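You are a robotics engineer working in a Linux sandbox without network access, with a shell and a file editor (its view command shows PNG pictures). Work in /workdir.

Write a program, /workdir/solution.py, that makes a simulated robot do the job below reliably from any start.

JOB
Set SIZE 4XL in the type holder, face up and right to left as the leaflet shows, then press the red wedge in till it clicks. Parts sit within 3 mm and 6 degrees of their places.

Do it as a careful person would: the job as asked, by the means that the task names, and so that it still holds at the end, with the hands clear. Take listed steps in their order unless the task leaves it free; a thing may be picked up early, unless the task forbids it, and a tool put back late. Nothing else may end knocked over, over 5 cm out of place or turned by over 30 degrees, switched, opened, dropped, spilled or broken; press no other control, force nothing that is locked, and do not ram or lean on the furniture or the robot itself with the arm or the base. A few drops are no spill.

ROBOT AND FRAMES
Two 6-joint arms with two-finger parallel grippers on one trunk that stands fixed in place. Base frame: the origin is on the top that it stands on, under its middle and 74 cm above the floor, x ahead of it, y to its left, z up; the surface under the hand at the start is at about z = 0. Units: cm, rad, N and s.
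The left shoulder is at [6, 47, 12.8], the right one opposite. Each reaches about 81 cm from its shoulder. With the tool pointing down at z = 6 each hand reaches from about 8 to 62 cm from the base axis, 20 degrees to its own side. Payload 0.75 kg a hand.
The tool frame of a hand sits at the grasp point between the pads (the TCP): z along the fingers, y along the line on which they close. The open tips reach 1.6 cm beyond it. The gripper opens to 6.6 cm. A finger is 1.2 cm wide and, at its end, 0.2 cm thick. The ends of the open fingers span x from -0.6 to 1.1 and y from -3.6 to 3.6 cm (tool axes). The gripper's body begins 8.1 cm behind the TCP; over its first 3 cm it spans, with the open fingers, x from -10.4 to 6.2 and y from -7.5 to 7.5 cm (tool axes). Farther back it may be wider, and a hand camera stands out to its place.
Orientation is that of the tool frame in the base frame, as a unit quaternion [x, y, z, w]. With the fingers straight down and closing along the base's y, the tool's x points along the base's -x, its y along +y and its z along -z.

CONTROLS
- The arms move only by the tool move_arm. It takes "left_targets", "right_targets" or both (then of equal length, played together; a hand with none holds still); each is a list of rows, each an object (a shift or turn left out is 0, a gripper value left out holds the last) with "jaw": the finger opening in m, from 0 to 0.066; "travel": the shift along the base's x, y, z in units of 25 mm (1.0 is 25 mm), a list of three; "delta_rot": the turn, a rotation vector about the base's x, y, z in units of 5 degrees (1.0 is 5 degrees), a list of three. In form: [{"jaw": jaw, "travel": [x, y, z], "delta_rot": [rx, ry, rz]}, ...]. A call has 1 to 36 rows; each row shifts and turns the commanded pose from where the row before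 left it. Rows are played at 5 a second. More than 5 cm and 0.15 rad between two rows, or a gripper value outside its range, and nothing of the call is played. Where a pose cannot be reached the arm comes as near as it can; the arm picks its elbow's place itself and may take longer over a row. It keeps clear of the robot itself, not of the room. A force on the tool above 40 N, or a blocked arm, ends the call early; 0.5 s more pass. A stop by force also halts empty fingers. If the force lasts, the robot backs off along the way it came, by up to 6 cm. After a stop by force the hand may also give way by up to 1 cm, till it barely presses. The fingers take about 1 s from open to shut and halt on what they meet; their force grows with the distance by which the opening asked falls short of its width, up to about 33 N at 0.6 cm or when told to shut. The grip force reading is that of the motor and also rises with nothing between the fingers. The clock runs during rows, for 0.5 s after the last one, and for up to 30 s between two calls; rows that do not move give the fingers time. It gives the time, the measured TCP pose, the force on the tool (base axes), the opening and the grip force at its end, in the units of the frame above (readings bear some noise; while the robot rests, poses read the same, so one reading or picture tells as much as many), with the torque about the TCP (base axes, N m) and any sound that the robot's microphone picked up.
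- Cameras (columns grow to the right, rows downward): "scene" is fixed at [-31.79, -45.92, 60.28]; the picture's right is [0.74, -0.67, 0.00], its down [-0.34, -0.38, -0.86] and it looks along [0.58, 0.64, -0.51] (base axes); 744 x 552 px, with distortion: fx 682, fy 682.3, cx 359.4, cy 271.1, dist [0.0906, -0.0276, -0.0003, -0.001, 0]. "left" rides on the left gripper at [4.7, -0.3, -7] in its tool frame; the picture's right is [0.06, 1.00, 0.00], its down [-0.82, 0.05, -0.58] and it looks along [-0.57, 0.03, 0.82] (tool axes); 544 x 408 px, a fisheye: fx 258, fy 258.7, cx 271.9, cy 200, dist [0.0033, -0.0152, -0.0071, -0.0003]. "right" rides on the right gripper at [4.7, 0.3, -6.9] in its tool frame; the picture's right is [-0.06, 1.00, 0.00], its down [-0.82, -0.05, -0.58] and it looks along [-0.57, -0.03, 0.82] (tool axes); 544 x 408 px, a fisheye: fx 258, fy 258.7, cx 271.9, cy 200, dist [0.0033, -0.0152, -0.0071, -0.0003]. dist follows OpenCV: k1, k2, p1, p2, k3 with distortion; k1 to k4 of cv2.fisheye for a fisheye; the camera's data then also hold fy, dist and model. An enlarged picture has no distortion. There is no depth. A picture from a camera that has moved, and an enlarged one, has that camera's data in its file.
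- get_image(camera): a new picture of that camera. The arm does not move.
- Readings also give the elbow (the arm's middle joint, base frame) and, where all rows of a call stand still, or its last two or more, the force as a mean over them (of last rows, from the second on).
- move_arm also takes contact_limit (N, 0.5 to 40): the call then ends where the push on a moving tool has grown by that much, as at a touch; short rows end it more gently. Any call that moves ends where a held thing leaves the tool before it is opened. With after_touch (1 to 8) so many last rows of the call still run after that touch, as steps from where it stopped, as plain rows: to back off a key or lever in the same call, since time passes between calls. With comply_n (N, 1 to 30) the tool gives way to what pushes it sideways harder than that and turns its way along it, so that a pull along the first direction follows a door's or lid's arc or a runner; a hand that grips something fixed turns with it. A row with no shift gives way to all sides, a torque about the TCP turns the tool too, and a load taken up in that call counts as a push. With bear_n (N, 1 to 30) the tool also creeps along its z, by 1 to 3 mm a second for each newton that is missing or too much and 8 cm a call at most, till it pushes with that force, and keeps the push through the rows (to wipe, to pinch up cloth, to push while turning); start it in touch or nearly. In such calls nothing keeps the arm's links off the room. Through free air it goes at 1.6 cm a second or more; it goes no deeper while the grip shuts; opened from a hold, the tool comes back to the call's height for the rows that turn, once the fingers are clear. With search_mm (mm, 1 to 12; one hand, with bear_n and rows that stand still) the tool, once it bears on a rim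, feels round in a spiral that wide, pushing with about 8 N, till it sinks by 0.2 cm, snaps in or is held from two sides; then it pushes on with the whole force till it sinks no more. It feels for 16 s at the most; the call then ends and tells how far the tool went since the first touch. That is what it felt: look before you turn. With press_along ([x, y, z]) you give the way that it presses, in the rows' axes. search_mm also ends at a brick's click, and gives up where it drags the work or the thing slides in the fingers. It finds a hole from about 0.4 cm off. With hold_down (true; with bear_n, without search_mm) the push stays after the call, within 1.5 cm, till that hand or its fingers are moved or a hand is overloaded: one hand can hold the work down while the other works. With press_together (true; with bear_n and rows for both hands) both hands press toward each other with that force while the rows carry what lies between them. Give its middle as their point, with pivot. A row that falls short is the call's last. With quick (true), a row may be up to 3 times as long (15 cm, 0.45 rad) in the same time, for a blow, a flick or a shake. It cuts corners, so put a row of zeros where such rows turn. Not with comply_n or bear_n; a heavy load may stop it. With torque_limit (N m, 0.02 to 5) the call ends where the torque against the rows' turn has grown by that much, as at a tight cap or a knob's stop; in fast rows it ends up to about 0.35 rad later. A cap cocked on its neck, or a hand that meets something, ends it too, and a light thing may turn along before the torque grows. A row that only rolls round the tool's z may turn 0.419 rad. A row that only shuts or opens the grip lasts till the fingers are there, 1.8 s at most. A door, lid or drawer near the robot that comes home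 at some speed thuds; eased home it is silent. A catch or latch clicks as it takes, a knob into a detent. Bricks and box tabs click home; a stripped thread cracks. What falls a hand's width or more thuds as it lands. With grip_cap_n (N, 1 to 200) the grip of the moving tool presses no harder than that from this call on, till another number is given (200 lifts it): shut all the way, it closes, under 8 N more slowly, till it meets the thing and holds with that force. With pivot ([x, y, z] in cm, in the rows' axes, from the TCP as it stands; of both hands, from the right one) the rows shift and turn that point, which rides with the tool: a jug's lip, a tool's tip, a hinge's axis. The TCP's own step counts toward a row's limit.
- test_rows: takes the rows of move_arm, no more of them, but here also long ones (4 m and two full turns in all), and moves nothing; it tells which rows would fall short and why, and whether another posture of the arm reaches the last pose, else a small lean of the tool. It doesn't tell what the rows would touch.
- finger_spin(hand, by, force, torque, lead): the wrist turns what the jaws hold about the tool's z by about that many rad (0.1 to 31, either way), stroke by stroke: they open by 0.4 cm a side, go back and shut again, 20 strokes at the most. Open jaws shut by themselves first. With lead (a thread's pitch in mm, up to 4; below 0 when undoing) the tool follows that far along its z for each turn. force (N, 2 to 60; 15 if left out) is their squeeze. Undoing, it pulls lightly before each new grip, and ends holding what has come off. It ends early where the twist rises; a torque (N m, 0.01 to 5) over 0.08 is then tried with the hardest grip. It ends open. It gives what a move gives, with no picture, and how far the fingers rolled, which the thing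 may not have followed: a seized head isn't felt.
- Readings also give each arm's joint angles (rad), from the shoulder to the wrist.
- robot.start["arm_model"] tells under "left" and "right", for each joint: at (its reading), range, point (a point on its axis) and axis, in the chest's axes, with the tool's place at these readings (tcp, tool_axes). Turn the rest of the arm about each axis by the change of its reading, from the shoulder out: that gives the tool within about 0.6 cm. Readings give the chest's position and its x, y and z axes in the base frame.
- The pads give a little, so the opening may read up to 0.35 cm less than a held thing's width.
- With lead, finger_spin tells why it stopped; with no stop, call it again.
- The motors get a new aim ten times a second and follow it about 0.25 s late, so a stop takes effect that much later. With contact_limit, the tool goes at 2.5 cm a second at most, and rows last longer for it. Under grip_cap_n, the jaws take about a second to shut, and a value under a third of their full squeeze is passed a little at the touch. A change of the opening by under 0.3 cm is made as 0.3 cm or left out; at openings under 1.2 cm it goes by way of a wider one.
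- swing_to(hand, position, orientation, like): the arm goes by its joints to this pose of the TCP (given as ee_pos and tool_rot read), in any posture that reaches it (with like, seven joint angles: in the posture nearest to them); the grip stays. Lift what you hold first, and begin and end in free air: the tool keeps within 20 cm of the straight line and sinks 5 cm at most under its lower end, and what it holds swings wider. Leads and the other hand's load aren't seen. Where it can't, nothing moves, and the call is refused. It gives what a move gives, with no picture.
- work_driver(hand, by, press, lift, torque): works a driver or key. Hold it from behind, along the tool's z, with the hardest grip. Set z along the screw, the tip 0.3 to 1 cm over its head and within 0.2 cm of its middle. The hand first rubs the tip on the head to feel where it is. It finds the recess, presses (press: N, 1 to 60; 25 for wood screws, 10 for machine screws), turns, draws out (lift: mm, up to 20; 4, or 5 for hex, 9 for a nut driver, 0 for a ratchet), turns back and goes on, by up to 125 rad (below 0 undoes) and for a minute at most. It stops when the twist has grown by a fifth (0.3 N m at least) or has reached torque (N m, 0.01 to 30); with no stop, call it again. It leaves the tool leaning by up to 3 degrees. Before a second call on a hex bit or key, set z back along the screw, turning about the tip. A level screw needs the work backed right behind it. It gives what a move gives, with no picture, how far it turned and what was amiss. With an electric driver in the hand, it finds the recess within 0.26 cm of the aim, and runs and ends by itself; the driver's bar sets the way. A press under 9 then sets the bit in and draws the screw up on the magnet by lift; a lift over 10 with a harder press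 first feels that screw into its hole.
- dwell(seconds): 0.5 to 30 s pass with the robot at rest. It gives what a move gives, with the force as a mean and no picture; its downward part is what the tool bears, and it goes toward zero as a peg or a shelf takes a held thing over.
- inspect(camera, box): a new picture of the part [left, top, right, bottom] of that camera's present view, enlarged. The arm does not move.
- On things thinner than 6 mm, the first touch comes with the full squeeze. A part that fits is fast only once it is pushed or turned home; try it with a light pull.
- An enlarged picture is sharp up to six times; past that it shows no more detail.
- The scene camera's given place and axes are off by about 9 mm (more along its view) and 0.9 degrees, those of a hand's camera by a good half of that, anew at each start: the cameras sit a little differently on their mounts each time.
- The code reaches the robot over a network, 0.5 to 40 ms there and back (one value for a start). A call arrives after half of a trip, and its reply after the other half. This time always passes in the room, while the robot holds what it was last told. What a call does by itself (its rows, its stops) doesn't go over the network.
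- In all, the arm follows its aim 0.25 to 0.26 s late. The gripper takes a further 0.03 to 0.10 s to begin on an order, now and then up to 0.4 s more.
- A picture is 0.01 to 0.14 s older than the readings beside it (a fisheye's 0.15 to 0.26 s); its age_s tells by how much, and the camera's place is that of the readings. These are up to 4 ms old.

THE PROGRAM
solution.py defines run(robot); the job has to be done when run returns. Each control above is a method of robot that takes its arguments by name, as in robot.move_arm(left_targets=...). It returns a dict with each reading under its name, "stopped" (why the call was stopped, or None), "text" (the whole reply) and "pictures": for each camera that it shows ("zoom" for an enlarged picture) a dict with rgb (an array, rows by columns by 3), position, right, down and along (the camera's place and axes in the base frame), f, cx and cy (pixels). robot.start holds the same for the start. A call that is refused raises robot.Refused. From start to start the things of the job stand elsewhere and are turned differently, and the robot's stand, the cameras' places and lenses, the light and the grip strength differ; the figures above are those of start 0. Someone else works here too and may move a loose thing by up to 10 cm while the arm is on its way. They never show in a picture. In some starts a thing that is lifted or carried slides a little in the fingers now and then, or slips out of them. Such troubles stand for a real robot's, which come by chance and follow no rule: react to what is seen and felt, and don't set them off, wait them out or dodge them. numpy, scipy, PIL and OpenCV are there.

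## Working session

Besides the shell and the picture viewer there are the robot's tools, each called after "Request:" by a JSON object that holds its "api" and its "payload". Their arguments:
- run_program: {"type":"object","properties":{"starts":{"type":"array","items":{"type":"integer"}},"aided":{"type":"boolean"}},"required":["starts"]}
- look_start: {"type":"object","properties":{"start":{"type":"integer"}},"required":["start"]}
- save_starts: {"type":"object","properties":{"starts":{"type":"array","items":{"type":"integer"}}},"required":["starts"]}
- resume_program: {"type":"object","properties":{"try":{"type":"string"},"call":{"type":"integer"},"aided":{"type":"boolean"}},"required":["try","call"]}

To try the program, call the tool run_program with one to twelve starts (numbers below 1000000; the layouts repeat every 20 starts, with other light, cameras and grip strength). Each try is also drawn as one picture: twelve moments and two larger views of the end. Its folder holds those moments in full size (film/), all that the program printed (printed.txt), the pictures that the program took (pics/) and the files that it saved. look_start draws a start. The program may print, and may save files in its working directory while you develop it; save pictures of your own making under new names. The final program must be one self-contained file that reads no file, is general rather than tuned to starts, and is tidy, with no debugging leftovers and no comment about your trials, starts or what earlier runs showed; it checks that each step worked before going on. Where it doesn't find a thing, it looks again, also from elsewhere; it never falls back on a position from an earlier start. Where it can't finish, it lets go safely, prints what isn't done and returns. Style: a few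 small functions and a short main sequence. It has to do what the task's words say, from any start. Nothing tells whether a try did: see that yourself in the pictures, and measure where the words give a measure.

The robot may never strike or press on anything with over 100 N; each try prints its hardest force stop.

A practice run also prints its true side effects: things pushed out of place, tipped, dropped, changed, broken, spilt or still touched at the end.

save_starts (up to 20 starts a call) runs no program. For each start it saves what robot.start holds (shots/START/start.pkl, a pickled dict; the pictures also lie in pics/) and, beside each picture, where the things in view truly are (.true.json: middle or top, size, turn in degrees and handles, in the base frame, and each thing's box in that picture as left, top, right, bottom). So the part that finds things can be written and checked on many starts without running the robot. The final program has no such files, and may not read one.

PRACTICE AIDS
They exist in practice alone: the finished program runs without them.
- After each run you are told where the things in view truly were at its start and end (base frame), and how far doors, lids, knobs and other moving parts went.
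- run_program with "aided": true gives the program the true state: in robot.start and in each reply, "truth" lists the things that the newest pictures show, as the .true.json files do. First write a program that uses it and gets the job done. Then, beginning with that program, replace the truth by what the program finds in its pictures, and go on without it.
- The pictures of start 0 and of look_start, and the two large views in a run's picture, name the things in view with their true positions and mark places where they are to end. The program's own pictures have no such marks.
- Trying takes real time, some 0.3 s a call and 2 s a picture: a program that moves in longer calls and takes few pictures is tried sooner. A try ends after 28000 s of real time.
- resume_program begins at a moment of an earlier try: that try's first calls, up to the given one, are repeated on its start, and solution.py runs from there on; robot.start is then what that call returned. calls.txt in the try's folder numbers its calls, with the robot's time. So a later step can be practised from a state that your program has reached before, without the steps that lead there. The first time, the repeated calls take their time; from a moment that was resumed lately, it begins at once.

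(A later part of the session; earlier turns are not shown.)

```bash
cd /workdir; cat src/30_view.py src/40_parts.py
```

```text
# ---------------------------------------------------------------- pictures

Match = collections.namedtuple("Match", "frame share merit")    # share: of the edges that agree with the picture


class View:
    """An enlarged picture with its camera, and a mask of what is hidden in it."""

    def __init__(self, picture, camera):
        self.rgb, self.f = picture["rgb"], picture["f"]
        self.centre = np.array([picture["cx"], picture["cy"]])
        self.camera, self.eye = camera, camera[:3, 3]
        self.logs = cv2.GaussianBlur(np.log(self.rgb.astype(np.float32) + 20), (0, 0), 0.8)
        self.shown = np.ones(self.rgb.shape[:2], np.float32)

    def pixels(self, points):
        local = (points - self.eye) @ self.camera[:3, :3]
        return local[..., :2] / np.maximum(local[..., 2:], 0.5) * self.f + self.centre

    def hide(self, corners):
        """Mask what a convex body covers."""
        hull = cv2.convexHull(self.pixels(corners).astype(np.int32))
        cv2.fillConvexPoly(self.shown, hull, 0)
        cv2.polylines(self.shown, [hull], True, 0, 7)

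    def shows(self, points):
        return sample(self.shown, self.pixels(points)[None])[0] > 0.99


def sample(image, pixels):
    return cv2.remap(image, pixels.astype(np.float32), None, cv2.INTER_LINEAR)


def along_lines(lines, gap):
    """Points on straight edges, each with its edge's direction, as an n x 2 x 3 array."""
    edges = []
    for start, end in np.array(lines, float):
        count = max(3, int(np.linalg.norm(end - start) / gap))
        edges += [(start + share * (end - start), unit(end - start)) for share in np.linspace(0, 1, count + 2)[1:-1]]
    return np.array(edges)


def cross_sections(view, frame, edges, span):
    """For each edge point: its pixel, its normal, the contrast along that normal and whether it shows."""
    points = carry(frame, edges[:, 0])
    pixels = view.pixels(points)
    tangents = unit(view.pixels(carry(frame, edges[:, 0] + 0.01 * edges[:, 1])) - pixels)
    normals = tangents[:, ::-1] * [1, -1]
    line = pixels[:, None] + normals[:, None] * np.arange(-span - 1, span + 2)[:, None]
    colours = sum(sample(view.logs, line + tangents[:, None] * aside) for aside in (-3, -1.5, 0, 1.5, 3)) / 5
    contrast = np.linalg.norm(colours[:, 2:] - colours[:, :-2], axis=2)
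    usable = sample(view.shown, line) > 0.99
    return pixels, normals, contrast * (usable[:, 2:] & usable[:, :-2]), usable[:, span + 1]


def nearest_edges(view, frame, edges, span):
    """The picture's edge next to each edge point: its pixel, its normal and a weight."""
    pixels, normals, contrast, shown = cross_sections(view, frame, edges, span + 1)
    before, here, after = contrast[:, :-2], contrast[:, 1:-1], contrast[:, 2:]
    peaks = here * (here >= before) * (here >= after) * (before * after > 0)
    steps = np.arange(-span, span + 1)
    best = np.argmax(np.minimum(peaks, 0.25) * np.exp(-(steps / span) ** 2), axis=1)
    low, peak, high = (values[np.arange(len(best)), best] for values in (before, peaks, after))
    distance = steps[best] + np.clip(0.5 * (low - high) / np.minimum(low - 2 * peak + high, -1e-6), -0.5, 0.5)
    return pixels + normals * distance[:, None], normals, np.clip((peak - 0.03) / 0.12, 0, 1) * shown, shown


def fit(view, frame, edges, doubt, spans=(8, 6, 4, 3, 2)):
    """Refine a pose so that its edges lie on the picture's.

    doubt is how far the pose may be off, along and about its own axes.
    """
    frame = pose(frame[:3, 3], Rotation.from_matrix(frame[:3, :3]).as_matrix())
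    change, stiffness = np.zeros(6), np.diag(4 / np.square(doubt))
    for span in spans:
        found, normals, weights, shown = nearest_edges(view, frame @ pose(change[:3], change[3:]), edges, span)

        def misses(trial):
            points = carry(frame @ pose(trial[:3], trial[3:]), edges[:, 0])
            return ((view.pixels(points) - found) * normals).sum(axis=1)

        for _ in range(3):
            miss = misses(change)
            slopes = np.array([(misses(change + 1e-4 * step) - miss) / 1e-4 for step in np.eye(6)])
            weighted = slopes * weights / (1 + (miss / (0.3 * span)) ** 2)
            change = change - np.linalg.solve(weighted @ slopes.T + stiffness, weighted @ miss + stiffness @ change)
    agree, count = weights @ (np.abs(misses(change)) < 1.2), max(shown.sum(), len(edges) / 4)
    return Match(frame @ pose(change[:3], change[3:]), agree / count, agree - count / 2)


def slide(view, frame, edges, reach):
    """Shift a pose across the view, by up to reach (one, or one each way), to where its edges meet most contrast."""
    pixel = np.median((carry(frame, edges[:, 0]) - view.eye) @ view.camera[:3, 2]) / view.f
    right, down = np.clip(np.broadcast_to(reach, 2) / pixel / 2, 0, 60).astype(int)
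    span = 3 * max(right, down) + 1
    _, normals, contrast, _ = cross_sections(view, frame, edges, span)
    contrast = cv2.dilate(np.minimum(contrast, 0.2), np.ones((1, 3)))
    shifts = 2 * np.mgrid[-right:right + 1, -down:down + 1].reshape(2, -1).T
    scores = contrast[np.arange(len(edges)), np.rint(shifts @ normals.T).astype(int) + span].mean(axis=1)
    return pose(view.camera[:3, :2] @ shifts[np.argmax(scores)] * pixel) @ frame, scores.max()


def register(view, guesses, outline, doubt, reach):
    """The best fit from several poses that are up to reach off. outline gives the edges seen from an eye."""
    def edges(frame):
        return outline(carry(inverse(frame), view.eye))

    slid = sorted((slide(view, guess, edges(guess), reach) for guess in guesses), key=lambda result: -result[1])
    return max((fit(view, frame, edges(frame), doubt) for frame, _ in slid[:6]), key=lambda match: match.merit)


def in_depth(view, frame, point, reach, step):
    """Copies of a pose, moved by up to reach along the line of sight to one of its points."""
    sight, count = unit(carry(frame, point) - view.eye), int(reach / step)
    return [pose(sight * step * index) @ frame for index in range(-count, count + 1)]


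# ---------------------------------------------------------------- the fingers

TIP = 1.6    # from the TCP to the fingertips


def finger_corners(side, width, length):
    """Corners of the last part of a finger in the tool frame: four at the tip, four farther back."""
    inner = width / 2 - 0.01
    tip = np.array([(0.5, inner, TIP), (-0.5, inner, TIP), (0.5, inner + 0.155, TIP), (-0.5, inner + 0.155, TIP)])
    flare = np.array([(0.194, 0.092, -1), (-0.335, 0.092, -1), (0.194, 0.459, -1), (-0.335, 0.459, -1)])
    return np.r_[tip, tip + length * flare] * [1, side, 1]


def calibrate(hand):
    """Find from the fingertips where the hand's camera really sits."""
    hand.jaw(4)
    hand.mount = np.eye(4)
    view = hand.picture(carry(hand.tool, (0, 0, TIP)), 3.2)
    view.shown[:] = 1
    view.logs = np.minimum(view.logs, np.percentile(view.logs, 3, axis=(0, 1)).astype(np.float32) + 0.7)
    fingers = [finger_corners(side, hand.width, 1.5) for side in (1, -1)]
    edges = along_lines([finger[pair] for finger in fingers for pair in ([0, 1], [0, 2], [1, 5], [2, 6])], 0.08)
    match = register(view, in_depth(view, hand.tool, (0, 0, TIP), 2.5, 0.15), lambda eye: edges,
                     [1, 1, 1, .005, .005, .005], 1.5)
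    hand.mount = inverse(match.frame) @ hand.tool
    return match.share


# ---------------------------------------------------------------- the parts and the holder

ROW = ["S", "I", "Z", "E", "blank", "4", "X", "L", "wedge"]    # from the holder's right end
WIDTH = {"S": 1.22, "I": 0.8, "Z": 1.18, "E": 1.11, "blank": 0.94, "4": 1.31, "X": 1.37, "L": 1.1,
         "wedge": 1.8, "T": 1.43, "M": 1.6}
DEPTH, FACE, STROKE = 1.8, 2.3, 0.118
SHOULDER = {name: 2.08 for name in WIDTH} | {"blank": 2.04, "wedge": 2.35}
GLYPHS = {    # middle lines of the strokes, as (y, x)
    "S": [[(.37, .42), (.27, .54), (.02, .61), (-.22, .55), (-.32, .42), (-.28, .23), (-.15, .07), (.22, -.06),
           (.37, -.3), (.29, -.5), (0, -.57), (-.29, -.52), (-.39, -.37)]],
    "I": [[(0, -.575), (0, .575)]],
    "Z": [[(-.365, .58), (.365, .58), (-.365, -.58), (.365, -.58)]],
    "E": [[(.33, .58), (-.335, .58), (-.335, -.58), (.33, -.58)], [(-.335, .02), (.225, .02)]],
    "4": [[(.215, -.575), (.215, .575), (-.415, -.255), (.435, -.255)]],
    "X": [[(-.46, -.575), (.46, .575)], [(-.46, .575), (.46, -.575)]],
    "L": [[(-.315, .58), (-.315, -.58), (.345, -.58)]],
    "T": [[(-.485, .575), (.485, .575)], [(0, .575), (0, -.58)]],
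    "M": [[(-.57, -.58), (-.57, .58), (0, -.24), (.57, .58), (.57, -.58)]],
}
EITHER_WAY = ("I", "Z", "X", "blank", "wedge")    # the same after half a turn
RESTS = [np.eye(4), turned(x=90), turned(x=-90), turned(y=90), turned(y=-90), turned(x=180)]
FLOOR, RIM, SLOT_END = 4.6, 5.4, 5.61
KNOB = 4.05    # height of the wedge


def seat(name):
    """A part's place in the holder's frame."""
    before = sum(WIDTH[part] + 0.02 for part in ROW[:ROW.index(name)]) + (0.25 if name == "wedge" else 0.02)
    return pose((0, before + WIDTH[name] / 2 - SLOT_END, FLOOR))


def box(low, high):
    return np.array(list(itertools.product(*zip(low, high))), float)


def corners(name):
    """Corners of a box round a part."""
    height = {"blank": SHOULDER["blank"], "wedge": KNOB}.get(name, FACE)
    return box((-DEPTH / 2, -WIDTH[name] / 2, 0), (DEPTH / 2, WIDTH[name] / 2, height))


def half_height(name, frame):
    """Half the height of a part's body as it stands or lies."""
    return np.abs(frame[2, :3]) @ (DEPTH, WIDTH[name], SHOULDER[name]) / 2


def middle(name):
    return np.array([0, 0, SHOULDER[name] / 2])


def swivelled(name, frame, **turn):
    """A part's pose after a turn about its middle."""
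    return frame @ pose(middle(name)) @ turned(**turn) @ pose(-middle(name))


def laid_flat(name, frame):
    """A part's pose, levelled about its middle."""
    return levelled(frame @ pose(middle(name))) @ pose(-middle(name))


def circle(radius, height):
    angles = np.linspace(0, 2 * np.pi, 25)
    return np.c_[radius * np.cos(angles), radius * np.sin(angles), np.full(25, height)]


@functools.cache
def glyph_picture(name):
    """A type's face at 200 pixels a cm, with x down the rows and y along the columns."""
    picture = np.zeros((400, 400), np.uint8)
    for stroke in GLYPHS[name]:
        cv2.polylines(picture, [np.rint(np.array(stroke) * 200 + 200).astype(np.int32)], False, 1, int(STROKE * 400))
    return picture


@functools.cache
def glyph_edges(name):
    edges = []
    for contour in cv2.findContours(glyph_picture(name), cv2.RETR_LIST, cv2.CHAIN_APPROX_NONE)[0]:
        points = np.c_[(contour[:, 0, ::-1] - 200) / 200, np.full(len(contour), FACE)]
        edges.append(np.stack([points, unit(np.roll(points, -6, 0) - np.roll(points, 6, 0))], axis=1)[::16])
    return np.concatenate(edges)


def behind(eye, points, low, high):
    """Which points a box hides from an eye."""
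    with np.errstate(divide="ignore"):
        near, far = np.sort([(low - eye) / (points - eye), (high - eye) / (points - eye)], axis=0)
    return (near.max(axis=1) < np.minimum(far.min(axis=1), 0.99)) & (far.min(axis=1) > 0)


def part_outline(name, eye):
    """The edges of a part that show from an eye in its frame."""
    half, top = WIDTH[name] / 2, SHOULDER[name]
    right = [(0.79, 0), (half, 0.6), (half, top)] if name == "wedge" else [(half, 0), (half, top)]
    section = np.array([(0, y, z) for y, z in right] + [(0, -y, z) for y, z in right[::-1]])
    following = np.roll(section, -1, axis=0)
    facing = (unit(np.cross(following - section, (1, 0, 0))) * unit(eye - section)).sum(axis=1)
    ends, lines = np.array([(DEPTH / 2, 0, 0), (-DEPTH / 2, 0, 0)]), []
    sight = unit(eye - (0, 0, FACE))
    face_shows = name in GLYPHS and sight[2] > 0.2
    for index, (start, end) in enumerate(zip(section, following)):
        candidates = [(start + ends, facing[index], facing[index - 1])]
        candidates += [([start + side, end + side], facing[index], unit(side) @ unit(eye - side)) for side in ends]
        for line, first, second in candidates:
            under_glyph = face_shows and line[0][2] == line[1][2] == top and min(first, second) < -0.12
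            if max(first, second) > 0.05 and not under_glyph:
                lines.append(line)
    if name in GLYPHS and abs(sight[2]) <= 0.2:    # the raised letter, seen edge on
        across = np.array([0.6, 0, 0] if abs(sight[1]) > abs(sight[0]) else [0, half - 0.25, 0])
        outermost = (0, 0, FACE) - np.sign(sight[2]) * np.sign(sight) * (across == 0) * (0.6, half - 0.3, 0)
        lines.append([outermost - across, outermost + across])
    edges = along_lines(lines, 0.12)
    if face_shows:
        edges = np.r_[edges, glyph_edges(name)]
    if name == "wedge":
        edges = edges[~behind(eye, edges[:, 0], (-.72, -.72, 2.85), (.72, .72, KNOB))]
        rings = circle(0.62, KNOB), circle(0.77, KNOB - 0.15)
        edges = np.r_[edges, along_lines([ring[k:k + 2] for ring in rings for k in range(24)], 1)[::3]]
    return edges


def holder_outline(eye, row=()):
    """The edges of the holder that show from an eye in its frame, past the parts in it."""
    def lengthwise(x, start, end, z):
        return [((side * x, start, z), (side * x, end, z)) for side in (1, -1)]

    def across(y, start, end, z):
        return [((side * start, y, z), (side * end, y, z)) for side in (1, -1)]

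    edges = np.r_[
        along_lines(lengthwise(1.728, -6.5, 6.5, RIM) + lengthwise(1.022, -6.5, 5.6, RIM)
                    + lengthwise(0.942, 5.75, 6.55, RIM + .02) + lengthwise(3.44, -7, 7, .82)
                    + lengthwise(1.19, 7.7, 9.7, .54) + lengthwise(1.19, -9.7, -7.7, .54), 0.25),
        along_lines(across(-6.6, 0, 1.6, RIM) + across(6.6, 0, 1.6, RIM) + across(-5.69, 0, .9, RIM)
                    + across(5.696, 0, .9, RIM + .02) + across(7.52, 1.5, 3.1, .82) + across(-7.52, 1.5, 3.1, .82)
                    + across(9.77, 0, 1.1, .54) + across(-9.77, 0, 1.1, .54), 0.1)]
    edges = edges[~behind(eye, edges[:, 0], (-1.65, -6.55, 3.6), (1.65, 6.55, RIM - .05))]
    for name, place in zip(ROW, row):
        body = carry(place, corners(name) * (1.08, 1.08, 0.93))
        edges = edges[~behind(eye, edges[:, 0], body.min(axis=0), body.max(axis=0))]
    return edges
```

```bash
cd /workdir; cat src/45_spot.py
```

```text
# ---------------------------------------------------------------- spotting things in a picture

Blob = collections.namedtuple("Blob", "frame length breadth filled")    # x runs along its length
LOOSE = (1, 1, 1, .06, .06, .1)    # how far a thing may be off a rough pose


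class TopView:
    """A picture redrawn on a level plane, as greenness, warmth and brightness relative to the table."""
    SCALE = 20    # pixels a cm

    def __init__(self, view, height):
        self.view = view
        sight = view.camera[:3, :3] @ unit(np.r_[np.array(view.shown.shape[::-1]) / 2 - view.centre, view.f])
        distance = (height - view.eye[2]) / min(sight[2], -0.2)
        half = int(min(distance * 400 / view.f, 18) * self.SCALE)
        self.origin = view.eye + sight * distance - np.array([half, half, 0]) / self.SCALE
        pixels = view.pixels(self.place(np.dstack(np.mgrid[:2 * half, :2 * half][::-1])))
        red, green, blue = cv2.split(cv2.GaussianBlur(view.logs, (0, 0), 0.3 * view.f / distance / self.SCALE))
        tints = np.dstack([green - (red + blue) / 2, red - blue, (red + green + blue) / 3])
        table = tints[(tints[..., 0] > 0.1) & (tints[..., 1] < 0.45)]
        tints -= np.median(table, axis=0) if len(table) > 5000 else (0.15, 0.1, 4.6)
        self.green, self.warm, self.bright = cv2.split(sample(tints, pixels))
        self.shown = sample(view.shown, pixels) > 0.99

    def place(self, pixels):
        return self.origin + np.insert(np.array(pixels, float), 2, 0, axis=-1) / self.SCALE

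    def mask(self, colour):
        if colour == "stroke":
            disc = cv2.getStructuringElement(cv2.MORPH_ELLIPSE, (13, 13))
            return (cv2.morphologyEx(self.bright, cv2.MORPH_TOPHAT, disc) > 0.4) & (self.green > -0.25)
        return {"table": (np.abs(self.green) < 0.075) & (np.abs(self.warm) < 0.3),
                "grey": (self.green < -0.08) & (self.green > -0.24) & (self.warm < 0.22) & (self.bright > -0.35),
                "red": (self.green < -0.3) & (self.warm > 0.3),
                "brass": (self.green > -0.03) & (self.warm > 0.55)}[colour]

    def blobs(self, colour):
        mask = cv2.morphologyEx((self.mask(colour) & self.shown).astype(np.uint8), cv2.MORPH_OPEN, np.ones((3, 3)))
        if colour in ("stroke", "red"):
            mask = cv2.morphologyEx(mask, cv2.MORPH_CLOSE, np.ones((3, 3) if colour == "stroke" else (25, 25)))
        for contour in cv2.findContours(mask, cv2.RETR_LIST, cv2.CHAIN_APPROX_NONE)[0]:
            centre, size, angle = cv2.minAreaRect(contour)
            if min(size) > 1 and cv2.contourArea(contour, True) < 0:
                yield Blob(pose(self.place(centre)) @ turned(z=angle + 90 * (size[1] > size[0])),
                           (max(size) + 1) / self.SCALE, (min(size) + 1) / self.SCALE,
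                           cv2.contourArea(contour) / np.prod(size))


def colour_of(name):
    return {"blank": "grey", "wedge": "red"}.get(name, "brass")


def match_glyphs(view, faces):
    """For each letter, the best score and the part's pose among rough poses of a face's middle."""
    grid = np.dstack([*(np.mgrid[:40, :40] - 19.5) / 16, np.zeros((40, 40))])
    sharpness = view.f / np.linalg.norm(faces[0][:3, 3] - view.eye) / 16
    yellow = cv2.GaussianBlur(view.rgb @ np.float32([0.5, 0.5, -0.3]), (0, 0), 0.4 * sharpness)
    patches = sample(yellow, view.pixels(np.concatenate([carry(face, grid) for face in faces])))
    for name in GLYPHS:
        margin = int(16 - 8 * WIDTH[name])
        template = cv2.resize(glyph_picture(name).astype(np.float32), (32, 32), interpolation=cv2.INTER_AREA)
        template = cv2.GaussianBlur(template, (3, 3), 0.6)[2:-2, margin:-margin]
        scores = cv2.matchTemplate(patches[:, margin:-margin], template, cv2.TM_CCOEFF_NORMED)
        scores[np.arange(len(scores)) % 40 > 12] = 0
        _, score, _, (column, row) = cv2.minMaxLoc(scores)
        yield score, name, faces[row // 40] @ pose(((row % 40 - 6) / 16, (column - 4) / 16, -FACE))


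def spot_letters(top):
    """Name and rough pose of each standing letter."""
    for blob in top.blobs("stroke"):
        if 1.0 < blob.length < 2.2:
            step = 0.07 * np.linalg.norm(blob.frame[:3, 3] - top.view.eye)
            faces = [face @ turned(z=yaw) for face in in_depth(top.view, blob.frame, (0, 0, 0), 2.5 * step, step)
                     for yaw in range(0, 360, 8)]
            score, name, frame = max(match_glyphs(top.view, faces), key=lambda result: result[0])
            if score > 0.8:
                yield name, frame


def spot_blocks(top, colour, letters):
    """Patches of a colour that have a part's size and don't belong to a standing letter."""
    faces = [top.view.pixels(carry(frame, middle(name))) for name, frame in letters]
    for blob in top.blobs(colour):
        cm = top.view.f / np.linalg.norm(blob.frame[:3, 3] - top.view.eye)
        taken = any(np.linalg.norm(face - top.view.pixels(blob.frame[:3, 3])) < 1.3 * cm for face in faces)
        shaped = blob.filled > 0.7 or colour == "red"
        if 1.3 < blob.length < 4.2 and 0.55 < blob.breadth < 3.2 and shaped and not taken:
            yield blob


def oddness(colour, blob):
    """How unlike a part's upper side a patch is."""
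    sides = {"grey": [(1.85, 1), (2, 1.8)], "red": [(2.3, 2)], "brass": [(2.1, 1.8), (2.1, 1.2)]}[colour]
    return min(np.hypot(blob.length - length, blob.breadth - breadth) for length, breadth in sides) \
        + (0 if colour == "red" else 3 * (1 - blob.filled))


def fit_part(view, name, guesses, reach, doubt=LOOSE):
    return register(view, guesses, functools.partial(part_outline, name), doubt, reach)


def refit_part(view, name, frame, reach, doubt=LOOSE):
    """The match of a part that is up to reach off a pose."""
    return fit_part(view, name, in_depth(view, frame, middle(name), reach, 0.35), reach, doubt)


def widths(view, plane):
    """How wide a red or brass part is at each 0.01 cm of its height, drawn on the y-z plane of a pose."""
    z, y = np.mgrid[-100:330, -125:125] / 100
    warmth = sample(view.logs[..., 0] - view.logs[..., 2], view.pixels(carry(plane, np.dstack([0 * y, y, z]))))
    return (warmth > 0.55 * np.median(warmth[180:260, 95:155]) + 0.45 * np.percentile(warmth, 20)).sum(axis=1) / 100


def orient(view, name, part):
    """A part's pose, the right way round among those in which its body fills the same space."""
    x, y, _ = carry(inverse(part), view.eye)
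    facing = swivelled(name, part, z=90 * round(np.degrees(np.arctan2(y, x)) / 90))
    if name == "wedge" and tilt(part) < 30:    # it tapers toward the foot on two of its sides
        profile = widths(view, facing @ pose((DEPTH / 2, 0, 0)))
        foot = min(np.argmax(profile > 1), 300)
        return facing if profile[foot + 80] - profile[foot + 15] > 0.13 else facing @ turned(z=90)
    if name in GLYPHS and 30 < tilt(part) < 150:    # the raised letter is narrower than the foot
        profile = widths(view, facing)
        ends = np.flatnonzero(profile > 0.15)
        upended = len(ends) > 100 and profile[ends[5:17]].mean() < profile[ends[-17:-5]].mean()
        return swivelled(name, part, x=180) if upended else part
    turn = {"blank": {"y": 90}, "wedge": {"z": 90}}.get(name, {"z": 0 if name in EITHER_WAY else 180})
    matches = [fit_part(view, name, [guess], 0.1) for guess in (part, swivelled(name, part, **turn))]
    return max(matches, key=lambda match: match.merit).frame


def fit_block(view, name, blob):
    """The best match of a part, standing or toppled, to a patch of its colour."""
    matches = []
    for rest in RESTS:
        lying = pose((0, 0, -half_height(name, rest))) @ rest @ pose(-middle(name))
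        guesses = [top @ turned(z=yaw) @ lying for top in in_depth(view, blob.frame, (0, 0, 0), 2.4, 0.8)
                   for yaw in range(0, 360, 10 if name == "wedge" else 90)]
        matches.append(fit_part(view, name, guesses, 0.9 if name == "wedge" else 0.4, (1, 1, 1, .15, .15, .15)))
        if name not in GLYPHS and matches[0].share > {"blank": 0.85, "wedge": 0.65}[name]:
            break
    return max(matches, key=lambda match: match.share + 0.05 * (match is matches[0]))


def recognise(view, name, height):
    """The pose of a part in a close picture, or None."""
    top = TopView(view, height)
    letters = list(spot_letters(top))
    frames = [frame for letter, frame in letters if letter == name]
    frames = frames or [fit_block(view, name, blob).frame for blob in spot_blocks(top, colour_of(name), letters)]
    matches = [refit_part(view, name, frame, 0.75) for frame in frames]
    best = max(matches, key=lambda match: match.share, default=None)
    return best.frame if best and best.share > 0.62 else None


def spot_holder(top):
    """Matches of the holder, found by the red patch at its left end."""
    for blob in top.blobs("red"):
        if 1.4 < blob.length < 3 and 0.5 < blob.breadth < 1.5:
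            guesses = [patch @ turned(z=yaw + side) @ pose((0, -6.14, -RIM)) for side in (0, 180) for yaw in (-4, 0, 4)
                       for patch in in_depth(top.view, pose(-3 * unit(blob.frame[:3, 3] - top.view.eye)) @ blob.frame,
                                             (0, 0, 0), 2.4, 0.8)]
            yield register(top.view, guesses, holder_outline, LOOSE, 0.5)


def refit_holder(view, frame, row):
    """The match of the holder when it is a few cm and degrees off a pose."""
    outline, matches = functools.partial(holder_outline, row=row), []
    for pitch, roll in ((0, 0), (3, 4), (-3, -4), (3, -4), (-3, 4)):
        tilted = frame @ pose((0, 0, RIM)) @ turned(x=pitch, y=roll) @ pose((0, 0, -RIM))
        guesses = [guess @ turned(z=yaw) for guess in in_depth(view, tilted, (0, 0, RIM), 2.5, 0.6)
                   for yaw in (-6, -2, 2, 6)]
        match = register(view, guesses, outline, LOOSE, 3)
        guesses = [match.frame @ pose((0, y, z)) for y in np.arange(-0.6, 0.7, 0.15) for z in (-0.3, 0, 0.3)]
        matches += [match, register(view, guesses, outline, LOOSE, 0.15)]
        if matches[-1].share > 0.92:
            break
    return max(matches, key=lambda match: match.share)


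def spot_set_part(view, holder, name):
    """A part's pose in the holder's frame if it stands in the slot, at its seat or a little short of it."""
    def outline(eye):
        edges = part_outline(name, eye)
        return edges[edges[:, 0, 2] > SHOULDER[name] + (0.01 if name in GLYPHS else -0.01)]

    guesses = [holder @ pose((x, y, 0)) @ seat(name) for x in (-0.1, 0, 0.1) for y in np.arange(-0.3, 0.7, 0.1)]
    match = register(view, guesses, outline, (.2, .3, .15, .02, .02, .05), 0)
    place = inverse(holder) @ match.frame
    miss = offset(seat(name), place) - (0, 0.2, 0, 0, 0, 0)
    print(f' {name[0]}{match.share * 100:.0f}', offset(seat(name), place)[:3] if match.share < .85 or np.abs(miss).max() > .3 else f'{miss[1] + .2:.2f}', end='')  # DEBUG
    return place if match.share > 0.65 and (np.abs(miss) < (.25, .6, .35, .1, .1, .15)).all() else None
```

```bash
cd /workdir; cat src/50_plan.py
```

```text
# ---------------------------------------------------------------- the bench: looking and getting about

BODY = np.array([(x, side * y, z) for side in (1, -1) for x, y, z in (
    (3, 7.5, -8.1), (-3, 7.5, -8.1), (6.2, 3, -8.1), (-6, 3, -8.5), (-10.4, 3, -9.5), (-10.4, 0, -9.5), (5.7, 0, -7))])
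FINGERS = np.concatenate([finger_corners(side, 2.7, length)[4:] for side in (1, -1) for length in (4, 6)])
CRUISE = 14.5    # a height of the TCP at which a held part passes over everything
CELLS = [(26, 5), (25, -15), (42, -17), (42, -34), (25, -34), (9, -30), (9, -15), (12, 0),
         (42, 0), (42, 17), (25, 20), (42, 34), (25, 34), (9, 30), (9, 16)]
Lead = collections.namedtuple("Lead", "kind point oddness")


def cruising(tool):
    return raised(tool, max(0, CRUISE - tool[2, 3]))


def reaches(hand, tool, spare=1):
    return all(hand.arm.posture(hand.as_read(frame), spare) is not None for frame in (cruising(tool), tool))


def close_up(hand, name, part, reach):
    return hand.picture(carry(part, middle(name)), (3.2 if name == "wedge" else 2.1) + reach)


class Bench:
    """The two hands and what they have seen of the table."""
    CORNER = np.array([-15, -60])    # of the map, whose cells are 1 cm wide

    def __init__(self, robot):
        self.hands = [Hand(robot, "right"), Hand(robot, "left")]
        self.holder = None
        self.row = []    # the poses of the parts that are set, in the holder's frame
        self.strays = []    # parts that have to come out again because one before them is missing
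        self.tried = []    # grips that have been tried on the present part
        self.locked = False
        self.leads = []
        self.bare = np.zeros((80, 120), np.uint8)
        self.gaps = np.zeros((80, 120))    # how far the table is bare round each cell

    def cells(self, points):
        return tuple(np.clip(np.rint(points[..., :2] - self.CORNER).astype(int), 0, (79, 119)).T)

    def room(self, tool, at_holder=False):
        """How far the gripper keeps off the table, the things on it and the robot."""
        points = carry(tool, BODY if at_holder else np.r_[BODY, FINGERS])
        x, y, z = points.T
        margins = [z - np.where(self.gaps[self.cells(points)] > 1.5, 1.2, 3.8),
                   np.hypot(x + 0.4 * np.maximum(z - 9, 0), y) - np.where(z < 12, 6, 4.5),    # the mast
                   np.maximum(np.hypot(x - 6, np.abs(y) - 47) - 9, z - 18)]                   # the shoulders
        if self.holder is not None:
            local = carry(inverse(self.holder), points)
            margins += [(np.abs(local) - (2, 6.9, 7.3)).max(axis=1),
                        np.maximum(14 + 0.6 * z - local[:, 0], z - 28)]                       # the leaflet
        return np.min(margins)

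    def other(self, hand):
        return self.hands[hand is self.hands[0]]

    def holding(self):
        return next((hand for hand in self.hands if hand.held is not None), None)

    def park(self, hand):
        spot = pose((22, 33 * hand.sign, 24)) @ DOWN
        if np.linalg.norm(offset(hand.tool, spot)[:3]) > 4:
            hand.move(cruising(hand.tool))
            hand.move(pose((max(0, 16 - hand.tool[0, 3]), 3 * hand.sign, 0)) @ hand.tool)
            hand.move(spot)

    def travel(self, hand, tool):
        """Go up, across and down to a pose, in front of the mast and with the other hand out of the way."""
        self.park(self.other(hand))
        start, end = cruising(hand.tool), cruising(tool)
        if np.linalg.norm(offset(start, end) / [5, 5, 50, .4, .4, .4]) > 1:
            ahead = [pose((max(0, 16 - frame[0, 3]), 0, 0)) @ frame for frame in (start, end)]
            for stop in [start, *ahead, end]:
                far = np.linalg.norm(offset(hand.tool, stop) / [1, 1, 1, .1, .1, .1]) > 2
                if far and hand.arm.posture(hand.as_read(stop), 0) is not None:
                    hand.move(stop)
        hand.move(tool)

    def viewpoints(self, hand, point, distance):
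        """The tool poses from which a hand's camera looks down on a point, each with a measure of awkwardness."""
        for lean, yaw in itertools.product((0, 15, -15, 28), range(-180, 180, 30)):
            sight = pose(point) @ turned(z=yaw) @ turned(y=-lean) @ DOWN @ turned(y=-12)
            tool = sight @ pose((0, 0, -distance)) @ turned(y=12) @ pose(-hand.lens[:3, 3])
            if self.room(tool) > 1 and reaches(hand, tool):
                yield abs(lean) / 5 + abs(hand.arm.posture(hand.as_read(tool))[5] - hand.joints[5]), tool

    def look(self, point, distance, radius, hands=None):
        """Take a picture of a point from above, best with the first or the nearer hand. Returns hand and view."""
        hands = hands or sorted(self.hands, key=lambda hand: -hand.sign * point[1])
        options = [(effort + 5 * rank, hand, tool) for rank, hand in enumerate(hands)
                   for effort, tool in self.viewpoints(hand, point, distance)]
        if not options:
            return None, None
        _, hand, tool = min(options, key=lambda option: option[0])
        self.travel(hand, tool)
        return hand, hand.picture(point, radius)

    def survey(self, cell, hands=None):
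        """Look over a stretch of the table and note what it shows. Returns the new leads."""
        hand, view = self.look((cell[0], cell[1], 2), 30, 13.5, hands)
        if view is None:
            return []
        top = TopView(view, 2.3)
        if self.holder is None:
            match = max(spot_holder(top), key=lambda match: match.share, default=None)
            self.holder = hand.level(match.frame) if match and match.share > 0.7 else None
        self.chart(view)
        letters = list(spot_letters(top))
        leads = [Lead(name, carry(frame, (0, 0, FACE)), 0) for name, frame in letters]
        leads += [Lead(colour, blob.frame[:3, 3], 0.1 + oddness(colour, blob))
                  for colour in ("grey", "red", "brass") for blob in spot_blocks(top, colour, letters)]
        self.leads += leads
        return leads

    def chart(self, view):
        """Note where a picture shows bare table."""
        ground = TopView(view, 0)
        grid = np.dstack(np.mgrid[:80, :120]) + self.CORNER
        pixels = (grid - ground.origin[:2]) * ground.SCALE
        shown, bare = (sample(cv2.blur(mask.astype(np.float32), (20, 20)), pixels)
                       for mask in (ground.shown, ground.mask("table")))
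        self.bare[shown > 0.99] = bare[shown > 0.99] > 0.7
        self.gaps = cv2.distanceTransform(self.bare, cv2.DIST_L2, 5)

    def printed(self, lead):
        """Whether a lead lies on the label or the leaflet, or is off the bench."""
        x, y, _ = carry(inverse(self.holder), lead.point)
        on_label = lead.kind in GLYPHS and lead.point[2] < 1.5 and abs(x - 10.5) < 4 and abs(y) < 8
        return on_label or x > 19 or abs(lead.point[1]) > 44

    def find(self, name):
        """Follow up the leads to a part, then search the table anew. Returns the hand that sees it and its pose."""
        known = [lead.point for lead in self.leads if lead.kind == name] or [(25, 0, 0)]
        cells = sorted(CELLS, key=lambda cell: np.hypot(*np.subtract(cell, known[-1][:2])))
        rounds = itertools.chain([self.leads[::-1]], map(self.survey, [known[-1]] + cells + cells[::-1]))
        for count, leads in enumerate(rounds):
            tried = []
            for lead in sorted(leads, key=lambda lead: lead.oddness):
                fresh = all(np.linalg.norm((lead.point - point)[:2]) > 3 for point in tried)
                likely = lead.kind in (name, colour_of(name)) and lead.oddness < (1.2 if count <= len(cells) else 3)
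                if likely and fresh and not self.printed(lead) and len(tried) < 4:
                    tried.append(lead.point)
                    hand, part = self.examine(name, lead.point)
                    if part is not None:
                        return hand, part
        raise Trouble("it is nowhere to be seen")

    def examine(self, name, point, hands=None):
        """Look closely for a part round a point. Returns the hand that looked and the part's pose or None."""
        point = np.array([point[0], point[1], 6.7 if self.over_holder(point) else 2.3])
        hand, view = self.look(point, 18, 6, hands)
        if view and name not in GLYPHS and self.over_holder(point, 5):    # its ends look like the blank and the wedge
            holder = refit_holder(hand.picture(carry(self.holder, (0, 0, RIM)), 11), self.holder, self.row)
            for end in (6.2, -6.2) if holder.share > 0.6 else ():
                view.hide(carry(holder.frame, box((-1.7, end - 0.45, RIM), (1.7, end + 0.45, RIM))))
        part = view and recognise(view, name, point[2])
        if part is not None:
            part = laid_flat(name, orient(close_up(hand, name, part, 0.3), name, part))
            self.note(name, part)
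        return hand, part

    def over_holder(self, point, margin=0):
        return (np.abs(carry(inverse(self.holder), point)[:2]) - margin < (2, 6.9)).all()

    def note(self, name, part):
        self.leads = [lead for lead in self.leads if lead.kind != name] + [Lead(name, carry(part, middle(name)), -1)]


# ---------------------------------------------------------------- choosing grips

Grip = collections.namedtuple("Grip", "hand held steps effort")    # held: the part's pose in the tool frame
BITE = 0.7    # how far the fingertips reach down a part's sides


def holds(name, part):
    """The ways to hold a part as it stands or lies, each with the tool's lean and a measure of awkwardness."""
    for across, angle, flip in itertools.product((0, 90), range(-180, 180, 10), (1, -1)):
        turn = turned(z=across) @ turned(x=angle) @ turned(z=90 * flip) @ DOWN
        lean = tilt(part @ turn @ DOWN)
        camera_low = (part @ turn)[2, 0] < -0.1
        if abs((part @ turn)[2, 1]) > 0.5 or lean > (36 if tilt(part) < 30 or camera_low else 57):
            continue
        if tilt(part) < 30:    # the fingers must not overhang the side that will meet the row
            flare = np.tan(np.radians(angle) + np.arctan(0.194 if flip > 0 else 0.335))
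            overhang = 0.5 / np.cos(np.radians(angle)) + BITE * flare - WIDTH[name] / 2
            free = across or name == ROW[0]
            tip = (0, 0 if free else np.clip(overhang, 0, WIDTH[name] / 2), SHOULDER[name] - BITE)
        else:
            half = half_height(name, part)
            tip = middle(name) + part[2, :3] * max(half - BITE, 0.25 + 0.5 * np.sin(np.radians(lean)) - half)
        yield inverse(pose(tip) @ turn @ pose((0, 0, -TIP))), lean / 30 + 0.2 * ((part @ turn)[2, 0] > 0.1) + across / 300


def rests(name, held):
    """The ways in which a held part can be put on the table, most upright first, as poses over the origin."""
    for rest in RESTS:
        part = pose((0, 0, half_height(name, rest))) @ rest @ pose(-middle(name))
        if carry(part @ inverse(held), BODY)[:, 2].min() > 1.2:
            yield part


def steps_left(bench, hand, name, held, spare=1):
    """0 if a part can be set from this hold, else how many times at least it has to be put down."""
    tool = inverse(held)
    lean = np.degrees(np.arctan2(tool[1, 2], -tool[2, 2]))    # toward the row's start
    seated = bench.holder @ seat(name) @ tool
    slack = 8 * (1 - spare)
    if abs(tool[0, 1]) > 0.95 and -31 - slack < lean < (31 if name == ROW[0] else 21) + slack:
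        if bench.room(seated, at_holder=True) > -slack / 10 and reaches(hand, seated, spare):
            return 0
    return 1 + min((round(tilt(part) / 90) for part in rests(name, held)), default=3)


def grips(bench, name, part, hands, spare=1):
    """The ways to hold a part, best first, whether or not they can be reached where it is."""
    options = []
    for hand, (held, effort) in itertools.product(hands, holds(name, part)):
        steps = steps_left(bench, hand, name, held, spare)
        inward = held[0, 1] * seat(name)[1, 3] < 0    # the camera would not be over the slot's nearer end
        options.append(Grip(hand, held, steps, effort + inward * (0.5 if name == "wedge" else 0.15)))
    return sorted(options, key=lambda grip: (grip.steps, grip.effort))


def choose_grip(bench, name, part, hands):
    """The best grip that can be reached, and the part's pose that it refers to."""
    def cost(option):
        grip, twin = option
        room = bench.room(raised(twin, -lowest * (lowest < 0.9)) @ inverse(grip.held), in_slot)
        failures = sum(old.hand is grip.hand and np.allclose(old.held, grip.held, atol=0.3) for old in bench.tried)
        return 5 * grip.steps + grip.effort + failures + 12 * max(0, -room)

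    lowest = carry(part, corners(name))[:, 2].min()
    in_slot = bench.over_holder(part[:3, 3])
    twins = [part]
    if name == "blank" and tilt(part) > 60:    # either end of it may go up
        twins.append(swivelled(name, part, x=180))
    elif name in EITHER_WAY:
        twins = [twin for twin in (part, swivelled(name, part, z=180)) if not in_slot or twin[1, 1] > -0.5]
    for grip, twin in sorted(((grip, twin) for twin in twins for grip in grips(bench, name, twin, hands)), key=cost):
        if reaches(grip.hand, twin @ inverse(grip.held)):
            return grip, twin
    raise Trouble("it is out of reach")


def choose_rest(bench, hand, name, steps):
    """A pose on bare table for the held part, from which it can be taken in a better grip."""
    spots = [np.array([x, y, 0]) for x in range(6, 46, 2) for y in range(-38, 40, 2)]
    spots = [spot for spot in spots if bench.gaps[bench.cells(spot)] > 4]
    spots.sort(key=lambda spot: np.linalg.norm(spot[:2] - hand.tool[:2, 3]) - 4 * min(bench.gaps[bench.cells(spot)], 8))
    fallback = None
    for spare in (1.8, 1.1):
        for rest in rests(name, hand.held):
            better = [grip for grip in grips(bench, name, rest, bench.hands, spare) if grip.steps < steps][:12]
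            for spot, yaw in itertools.product(spots, range(0, 360, 20)):
                part = pose(spot) @ turned(z=yaw) @ rest
                ways = [(grip.hand, part @ inverse(grip.held)) for grip in better]
                tool = part @ inverse(hand.held)
                if fallback is None and bench.room(tool) > 0 and reaches(hand, tool):
                    fallback = part
                if any(reaches(other, way, spare) and bench.room(way) > 0 for other, way in ways) \
                        and bench.room(tool) > 0 and reaches(hand, tool):
                    return part
    if fallback is None:
        raise Trouble("there is no room to put it down")
    return fallback
```

```bash
cd /workdir; cat src/60_work.py
```

```text
# ---------------------------------------------------------------- taking and putting down

OPEN = 2.7


def measure(hand, name, part, reach):
    """A part's pose from a close picture, given that it is up to reach off a pose."""
    match = refit_part(close_up(hand, name, part, reach), name, part, reach)
    if match.share < 0.55:
        raise Trouble("it is not where it was")
    return match.frame


def squared(held):
    """A part's pose in the tool frame, as the closed pads leave it: centred and flat between them."""
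    across = np.argmax(np.abs(held[1, :3]))
    axis = held[:3, across] * np.sign(held[1, across])
    held = pose(held[:3, 3], pose(turn=np.cross(axis, (0, 1, 0)))[:3, :3] @ held[:3, :3])
    return pose((0, -carry(held, (0, 0, 1))[1], 0)) @ held


def pinched(name, held):
    """Whether the pads have a part between them."""
    pad, ends = carry(inverse(held), (0, 0, TIP - 0.2)), corners(name)[[0, -1]]
    return np.linalg.norm(pad - np.clip(pad, *ends)) < 0.45


def fit_held(view, name, tool, held):
    """The match of a part between the pads, where it may have slid or swivelled from a pose in the tool frame."""
    across = np.abs(held[1, :3])
    doubt = np.r_[0.3 - 0.29 * across, 0.006 + 0.06 * across]
    best = fit_part(view, name, [tool @ squared(held)], 0, doubt)
    for angles, reach, enough in ((range(-9, 10, 9), 0.5, 0.78), (range(-45, 46, 9), 1.3, 0.62)):
        if best.share < enough:
            guesses = [tool @ squared(inverse(tool) @ guess) for angle in angles
                       for guess in in_depth(view, tool @ turned(y=angle) @ held, middle(name), reach, 0.24)]
            match = fit_part(view, name, guesses, (0, reach), doubt)
            if match.merit > best.merit + 4 and pinched(name, inverse(tool) @ match.frame):
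                best = match
    return best


def measure_held(hand, name):
    match = fit_held(close_up(hand, name, hand.tool @ hand.held, 0.5), name, hand.tool, hand.held)
    if match.share < 0.45:
        raise Trouble("it does not show in the fingers")
    hand.held = inverse(hand.tool) @ match.frame


def measure_resting(hand, name, part, reach):
    """Measure a part that rests on something. One that stands also shows which way is up."""
    part = measure(hand, name, part, reach)
    return hand.level(part) if tilt(part) < 30 else laid_flat(name, part)


def over(name, part, grip, height):
    """The tool pose of a grip, raised till the fingertips are so high over the part."""
    grasp = part @ inverse(grip.held)
    return raised(grasp, carry(part, corners(name))[:, 2].max() + height - carry(grasp, (0, 0, TIP))[2])


def draw_near(bench, name, part, grip):
    """Go to a few cm over a part. Returns its pose as seen from there."""
    bench.travel(grip.hand, over(name, part, grip, 3))
    return measure_resting(grip.hand, name, part, 2.5)


def aim(name, part, grip):
    """Bring the open fingers to rest just over a part. Returns its pose."""
    for _ in range(5):
        grip.hand.settle(over(name, part, grip, 0.9), 0.14)
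        part = measure_resting(grip.hand, name, part, 0.5)
        if (np.abs(offset(grip.hand.tool, over(name, part, grip, 0.9))) < (.2, .2, .35, .09, .09, .09)).all():
            return part
    raise Trouble("the fingers could not be brought over it")


def grasp(name, part, grip):
    """Lower the fingers round a part, close them and lift it."""
    hand, tool = grip.hand, part @ inverse(grip.held)
    hand.move(tool, pace=0.4)
    if hand.tool[2, 3] - tool[2, 3] > 0.5:
        raise Trouble("the fingers did not get down to it")
    part = measure(hand, name, part, 0.4)
    miss = offset(hand.tool, part @ inverse(grip.held))
    print(' miss', miss[:3], end='')  # DEBUG
    if abs(miss[2]) > 0.3:
        hand.shift((0, 0, max(miss[2], miss[2] / 2)), pace=0.2)
    held = inverse(hand.tool) @ part
    hand.jaw(0)
    if abs(hand.width + 0.12 - np.abs(squared(held)[1, :3]) @ (DEPTH, WIDTH[name], FACE)) > 0.3:
        raise Trouble("the fingers did not close on it as they should")
    hand.held = held
    hand.shift((0, 0, 3), pace=0.7)


def pick(bench, name):
    """Find a part and take it. Returns the hand that holds it."""
    hand, part = bench.find(name)
    grip, part = choose_grip(bench, name, part, bench.hands)
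    if grip.hand is not hand:
        hand, seen = grip.hand, bench.examine(name, part[:3, 3], [grip.hand])[1]
        grip, part = choose_grip(bench, name, part if seen is None else seen, [hand])
    hand.jaw(OPEN)
    if name == "wedge" and tilt(part) < 30:    # which way round it stands shows only from the side
        part = draw_near(bench, name, part, grip)
        grip, part = choose_grip(bench, name, orient(close_up(hand, name, part, 0), name, part), [hand])
    bench.tried.append(grip)
    grasp(name, aim(name, draw_near(bench, name, part, grip), grip), grip)
    return hand


def release(bench, hand, name):
    bench.note(name, hand.tool @ hand.held)
    bench.tried, hand.held = [], None
    hand.jaw(hand.width + 1.5)
    hand.shift((0, 0, 3.5), pace=0.6)


def put_down(bench, hand, name, steps):
    """Stand or lay the held part on bare table, where it can be taken in a grip with fewer steps left."""
    bench.survey(choose_rest(bench, hand, name, steps)[:2, 3], [hand])
    part = choose_rest(bench, hand, name, steps)
    bench.travel(hand, raised(part, 6) @ inverse(hand.held))
    with contextlib.suppress(Trouble):
        measure_held(hand, name)
    hand.move(raised(part, 2.2) @ inverse(hand.held), pace=1)
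    hand.bear_down(3)
    release(bench, hand, name)


# ---------------------------------------------------------------- setting the row

HOVER = 2.7    # a height over the seat that is clear of the row


def holder_view(bench, hand, along, radius):
    view = hand.picture(carry(bench.holder, (0, along, RIM)), radius)
    if hand.held is not None:
        view.hide(carry(hand.tool @ hand.held, corners(ROW[len(bench.row)])))
    return view


def sight_holder(bench, hand, view):
    """Find the holder anew, as a hand sees it from where it is. Returns its pose in that view."""
    match = refit_holder(view, bench.holder, bench.row)
    print(f" H{match.share:.2f}", end="")  # DEBUG
    if match.share < 0.75:
        raise Trouble("the holder does not show clearly")
    bench.holder = hand.level(match.frame)
    return match.frame


def sight_slot(bench, hand, along):
    """Refine the holder's pose from close by, where only its place across the slot shows well."""
    guesses = [bench.holder @ pose((x, 0, 0)) for x in np.arange(-1.2, 1.3, 0.08)]
    match = register(holder_view(bench, hand, along, 6), guesses, functools.partial(holder_outline, row=bench.row),
                     (.3, .003, .15, .0003, .015, .03), 0)
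    if match.share < 0.4:
        raise Trouble("the slot does not show clearly")
    print(f' s{match.share * 100:.0f}', end='')  # DEBUG
    bench.holder = match.frame


def held_miss(bench, hand, place):
    """How far the held part is past a pose in the holder's frame."""
    return offset(place, inverse(bench.holder) @ hand.tool @ hand.held)


def bring(bench, hand, place, pace):
    hand.move(bench.holder @ place @ inverse(hand.held), pace)


def rise(bench, hand, entry):
    hand.shift((0, 0, HOVER - held_miss(bench, hand, entry)[2]), pace=0.6)


def line_up(bench, hand, name, entry):
    """Bring the held part to rest just over the slot. Returns False if something is in its way."""
    bring(bench, hand, raised(entry, HOVER + 0.8), 1.5)
    sight_slot(bench, hand, entry[1, 3])
    measure_held(hand, name)
    for attempt in range(6):
        hand.settle(bench.holder @ raised(entry, HOVER) @ inverse(hand.held), (.2, .07, .25))
        bring(bench, hand, raised(entry, 1.4), 0.25)
        if held_miss(bench, hand, entry)[2] > 1.85:
            return False
        sight_slot(bench, hand, entry[1, 3])
        measure_held(hand, name)
        miss = held_miss(bench, hand, raised(entry, 1.4))
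        print('', miss[:3], end='')  # DEBUG
        if (np.abs(miss) < np.array([.11, .3, .5, .06, .035, .04]) * (1 + attempt // 3)).all():
            return True
        rise(bench, hand, entry)
    raise Trouble("it could not be lined up with the slot")


def sink(bench, hand, name, force):
    """Set the held part on the slot's floor, feeling for the slot if it is on the rim. Returns whether it is down."""
    hand.bear_down(force)
    if not hand.clicked and held_miss(bench, hand, seat(name))[2] > 0.4:
        print(' rim', held_miss(bench, hand, seat(name))[:3], end='')  # DEBUG
        hand.feel_for_hole()
        hand.bear_down(force)
    print(' down', held_miss(bench, hand, seat(name))[:3], end='')  # DEBUG
    return hand.clicked or held_miss(bench, hand, seat(name))[2] < 0.45


def close_up_to_row(bench, hand, name):
    """Slide the held part along the slot till it is a little past its seat."""
    way = -0.12 - held_miss(bench, hand, seat(name))[1]
    if way < 0:
        hand.shift(bench.holder[:3, 1] * way + (0, 0, 0.05), pace=0.15)
    print(' slid', held_miss(bench, hand, seat(name))[:3], end='')  # DEBUG


def lower(bench, hand, name):
    """Lower the held part into the slot, short of its neighbour, and seat it. Returns whether that worked."""
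    if name != "wedge":    # the wedge has no room beside its seat
        hand.shift((0, 0, 0.2 - held_miss(bench, hand, seat(name))[2]), pace=0.25)
        if not sink(bench, hand, name, 4):
            return False
    close_up_to_row(bench, hand, name)
    return sink(bench, hand, name, 12 if name == "wedge" else 3)


def sight_end(bench, hand, name):
    """Carry the held part over the holder and find that, from where one of its ends shows beside the fingers."""
    tool = bench.holder @ raised(seat(name), 7) @ inverse(hand.held)
    lens = inverse(bench.holder) @ tool @ pose(hand.lens[:3, 3])
    end = 7 * np.sign(lens[1, 0])
    way = end - (lens[1, 3] + (4 - lens[2, 3]) * lens[1, 2] / lens[2, 2])
    stops = (pose(bench.holder[:3, 1] * way * share) @ tool for share in (1, 0.7, 0.4))
    bench.travel(hand, next((stop for stop in stops if reaches(hand, stop, 0.3)), tool))
    sight_holder(bench, hand, holder_view(bench, hand, end / 2, 10))


def insert(bench, hand, name):
    sight_end(bench, hand, name)
    short = max([0] + [place[1, 3] - seat(other)[1, 3] for other, place in zip(ROW, bench.row)][-1:])
    hand.clicked = False
    for gap in (0.1, 0.5) if name == "wedge" else (0.8, 1.2):
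        entry = pose((0, short + gap, 0)) @ seat(name)
        if line_up(bench, hand, name, entry) and lower(bench, hand, name):
            return
        rise(bench, hand, entry)
    raise Trouble("it would not go into the slot")


def press_home(hand):
    for force in (16, 21, 26):
        if not hand.clicked:
            hand.bear_down(force)
    if not hand.clicked:
        raise Trouble("it did not click")


def look_at_row(bench, hands, seen):
    """Look at the holder from above and add the parts that stand in it as they should to those seen."""
    hand, view = bench.look(carry(bench.holder, (0, 0, FLOOR + FACE)), 17, 9.5, hands)
    if view is not None:
        holder = sight_holder(bench, hand, view)
        for name in ROW[:len(bench.row)]:
            place = None if name in seen else spot_set_part(view, holder, name)
            if place is not None:
                seen[name] = place


def check_row(bench, hand):
    """Cut the row back to the parts that are seen in their places, by one hand or the other."""
    names = ROW[:len(bench.row)]
    seen = {"blank": seat("blank")} if "blank" in names[:-1] else {}    # it hardly shows between two letters
    for hands in ([hand, bench.other(hand)], [bench.other(hand)]):
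        if len(seen) < len(names):
            with contextlib.suppress(Trouble):
                look_at_row(bench, hands, seen)
    print('')  # DEBUG
    bench.row = [seen[name] for name in itertools.takewhile(seen.__contains__, names)]
    bench.strays = [name for name in names[len(bench.row):] if name in seen]


def set_part(bench, name):
    """Bring a part to its seat, or to a place on the table where no single grip leads there."""
    hand = bench.holding() or pick(bench, name)
    measure_held(hand, name)
    steps = steps_left(bench, hand, name, hand.held, spare=0.4)
    print('\n' + name, hand.side, 'steps', steps, 'tip', carry(inverse(hand.held), (0, 0, TIP)), 'z', inverse(hand.held)[:3, 2], 'cam', hand.held[0, 1].round(), end='')  # DEBUG
    if steps or bench.strays:
        put_down(bench, hand, name, max(steps, 1))
        bench.strays = bench.strays[:-1]
        print(' put down')  # DEBUG
        return
    insert(bench, hand, name)
    if name == "wedge":
        press_home(hand)
        bench.locked = True
    bench.row.append(seat(name))
    release(bench, hand, name)
    check_row(bench, hand)


def recover(bench, name):
    """After a mishap: rise clear, and note where a part that has slipped out will have come down."""
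    for hand in bench.hands:
        with contextlib.suppress(Trouble):
            if hand.held is not None:
                hand.jaw(0)
                if hand.width < 0.4:
                    bench.note(name, hand.tool @ hand.held)
                    hand.held = None
            if hand.held is None:
                hand.jaw(max(hand.width, OPEN))
            hand.shift((0, 0, np.clip(CRUISE - hand.tool[2, 3], 0, 4)), pace=0.7)


# ---------------------------------------------------------------- the job

def get_ready(bench):
    """Calibrate the cameras and look over the whole table."""
    for hand in bench.hands:
        bench.park(hand)
    for hand in bench.hands:
        for _ in range(4):
            if calibrate(hand) > 0.8:
                break
            hand.shift((-3, 2 * hand.sign, 0))
        hand.jaw(6.6)
    for cell in itertools.chain(CELLS, itertools.takewhile(lambda _: bench.holder is None, np.add(CELLS, 5))):
        bench.survey(cell)
    if bench.holder is None:
        raise Trouble("the holder was not found")


def set_row(bench):
    """Set one part after the other, till the wedge has locked the row."""
    tries = collections.Counter()
    while not bench.locked:
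        name = (bench.strays or [ROW[len(bench.row)]])[-1]
        tries[name] += 1
        if tries[name] > 12:
            if bench.holding():
                put_down(bench, bench.holding(), name, 1)
            raise Trouble(f"too many tries with {name}")
        try:
            set_part(bench, name)
        except Trouble as trouble:
            print(f"{name}: {trouble}")
            recover(bench, name)


def run(robot):
    bench = Bench(robot)
    try:
        get_ready(bench)
        set_row(bench)
    except Trouble as trouble:
        print(f"Stopped: {trouble}")
    for hand in bench.hands:
        with contextlib.suppress(Trouble):
            bench.park(hand)
    missing = ROW[len(bench.row):]
    print(f"Not seen in place: {', '.join(missing)}" if missing else "The row is set and the wedge has clicked.")
```

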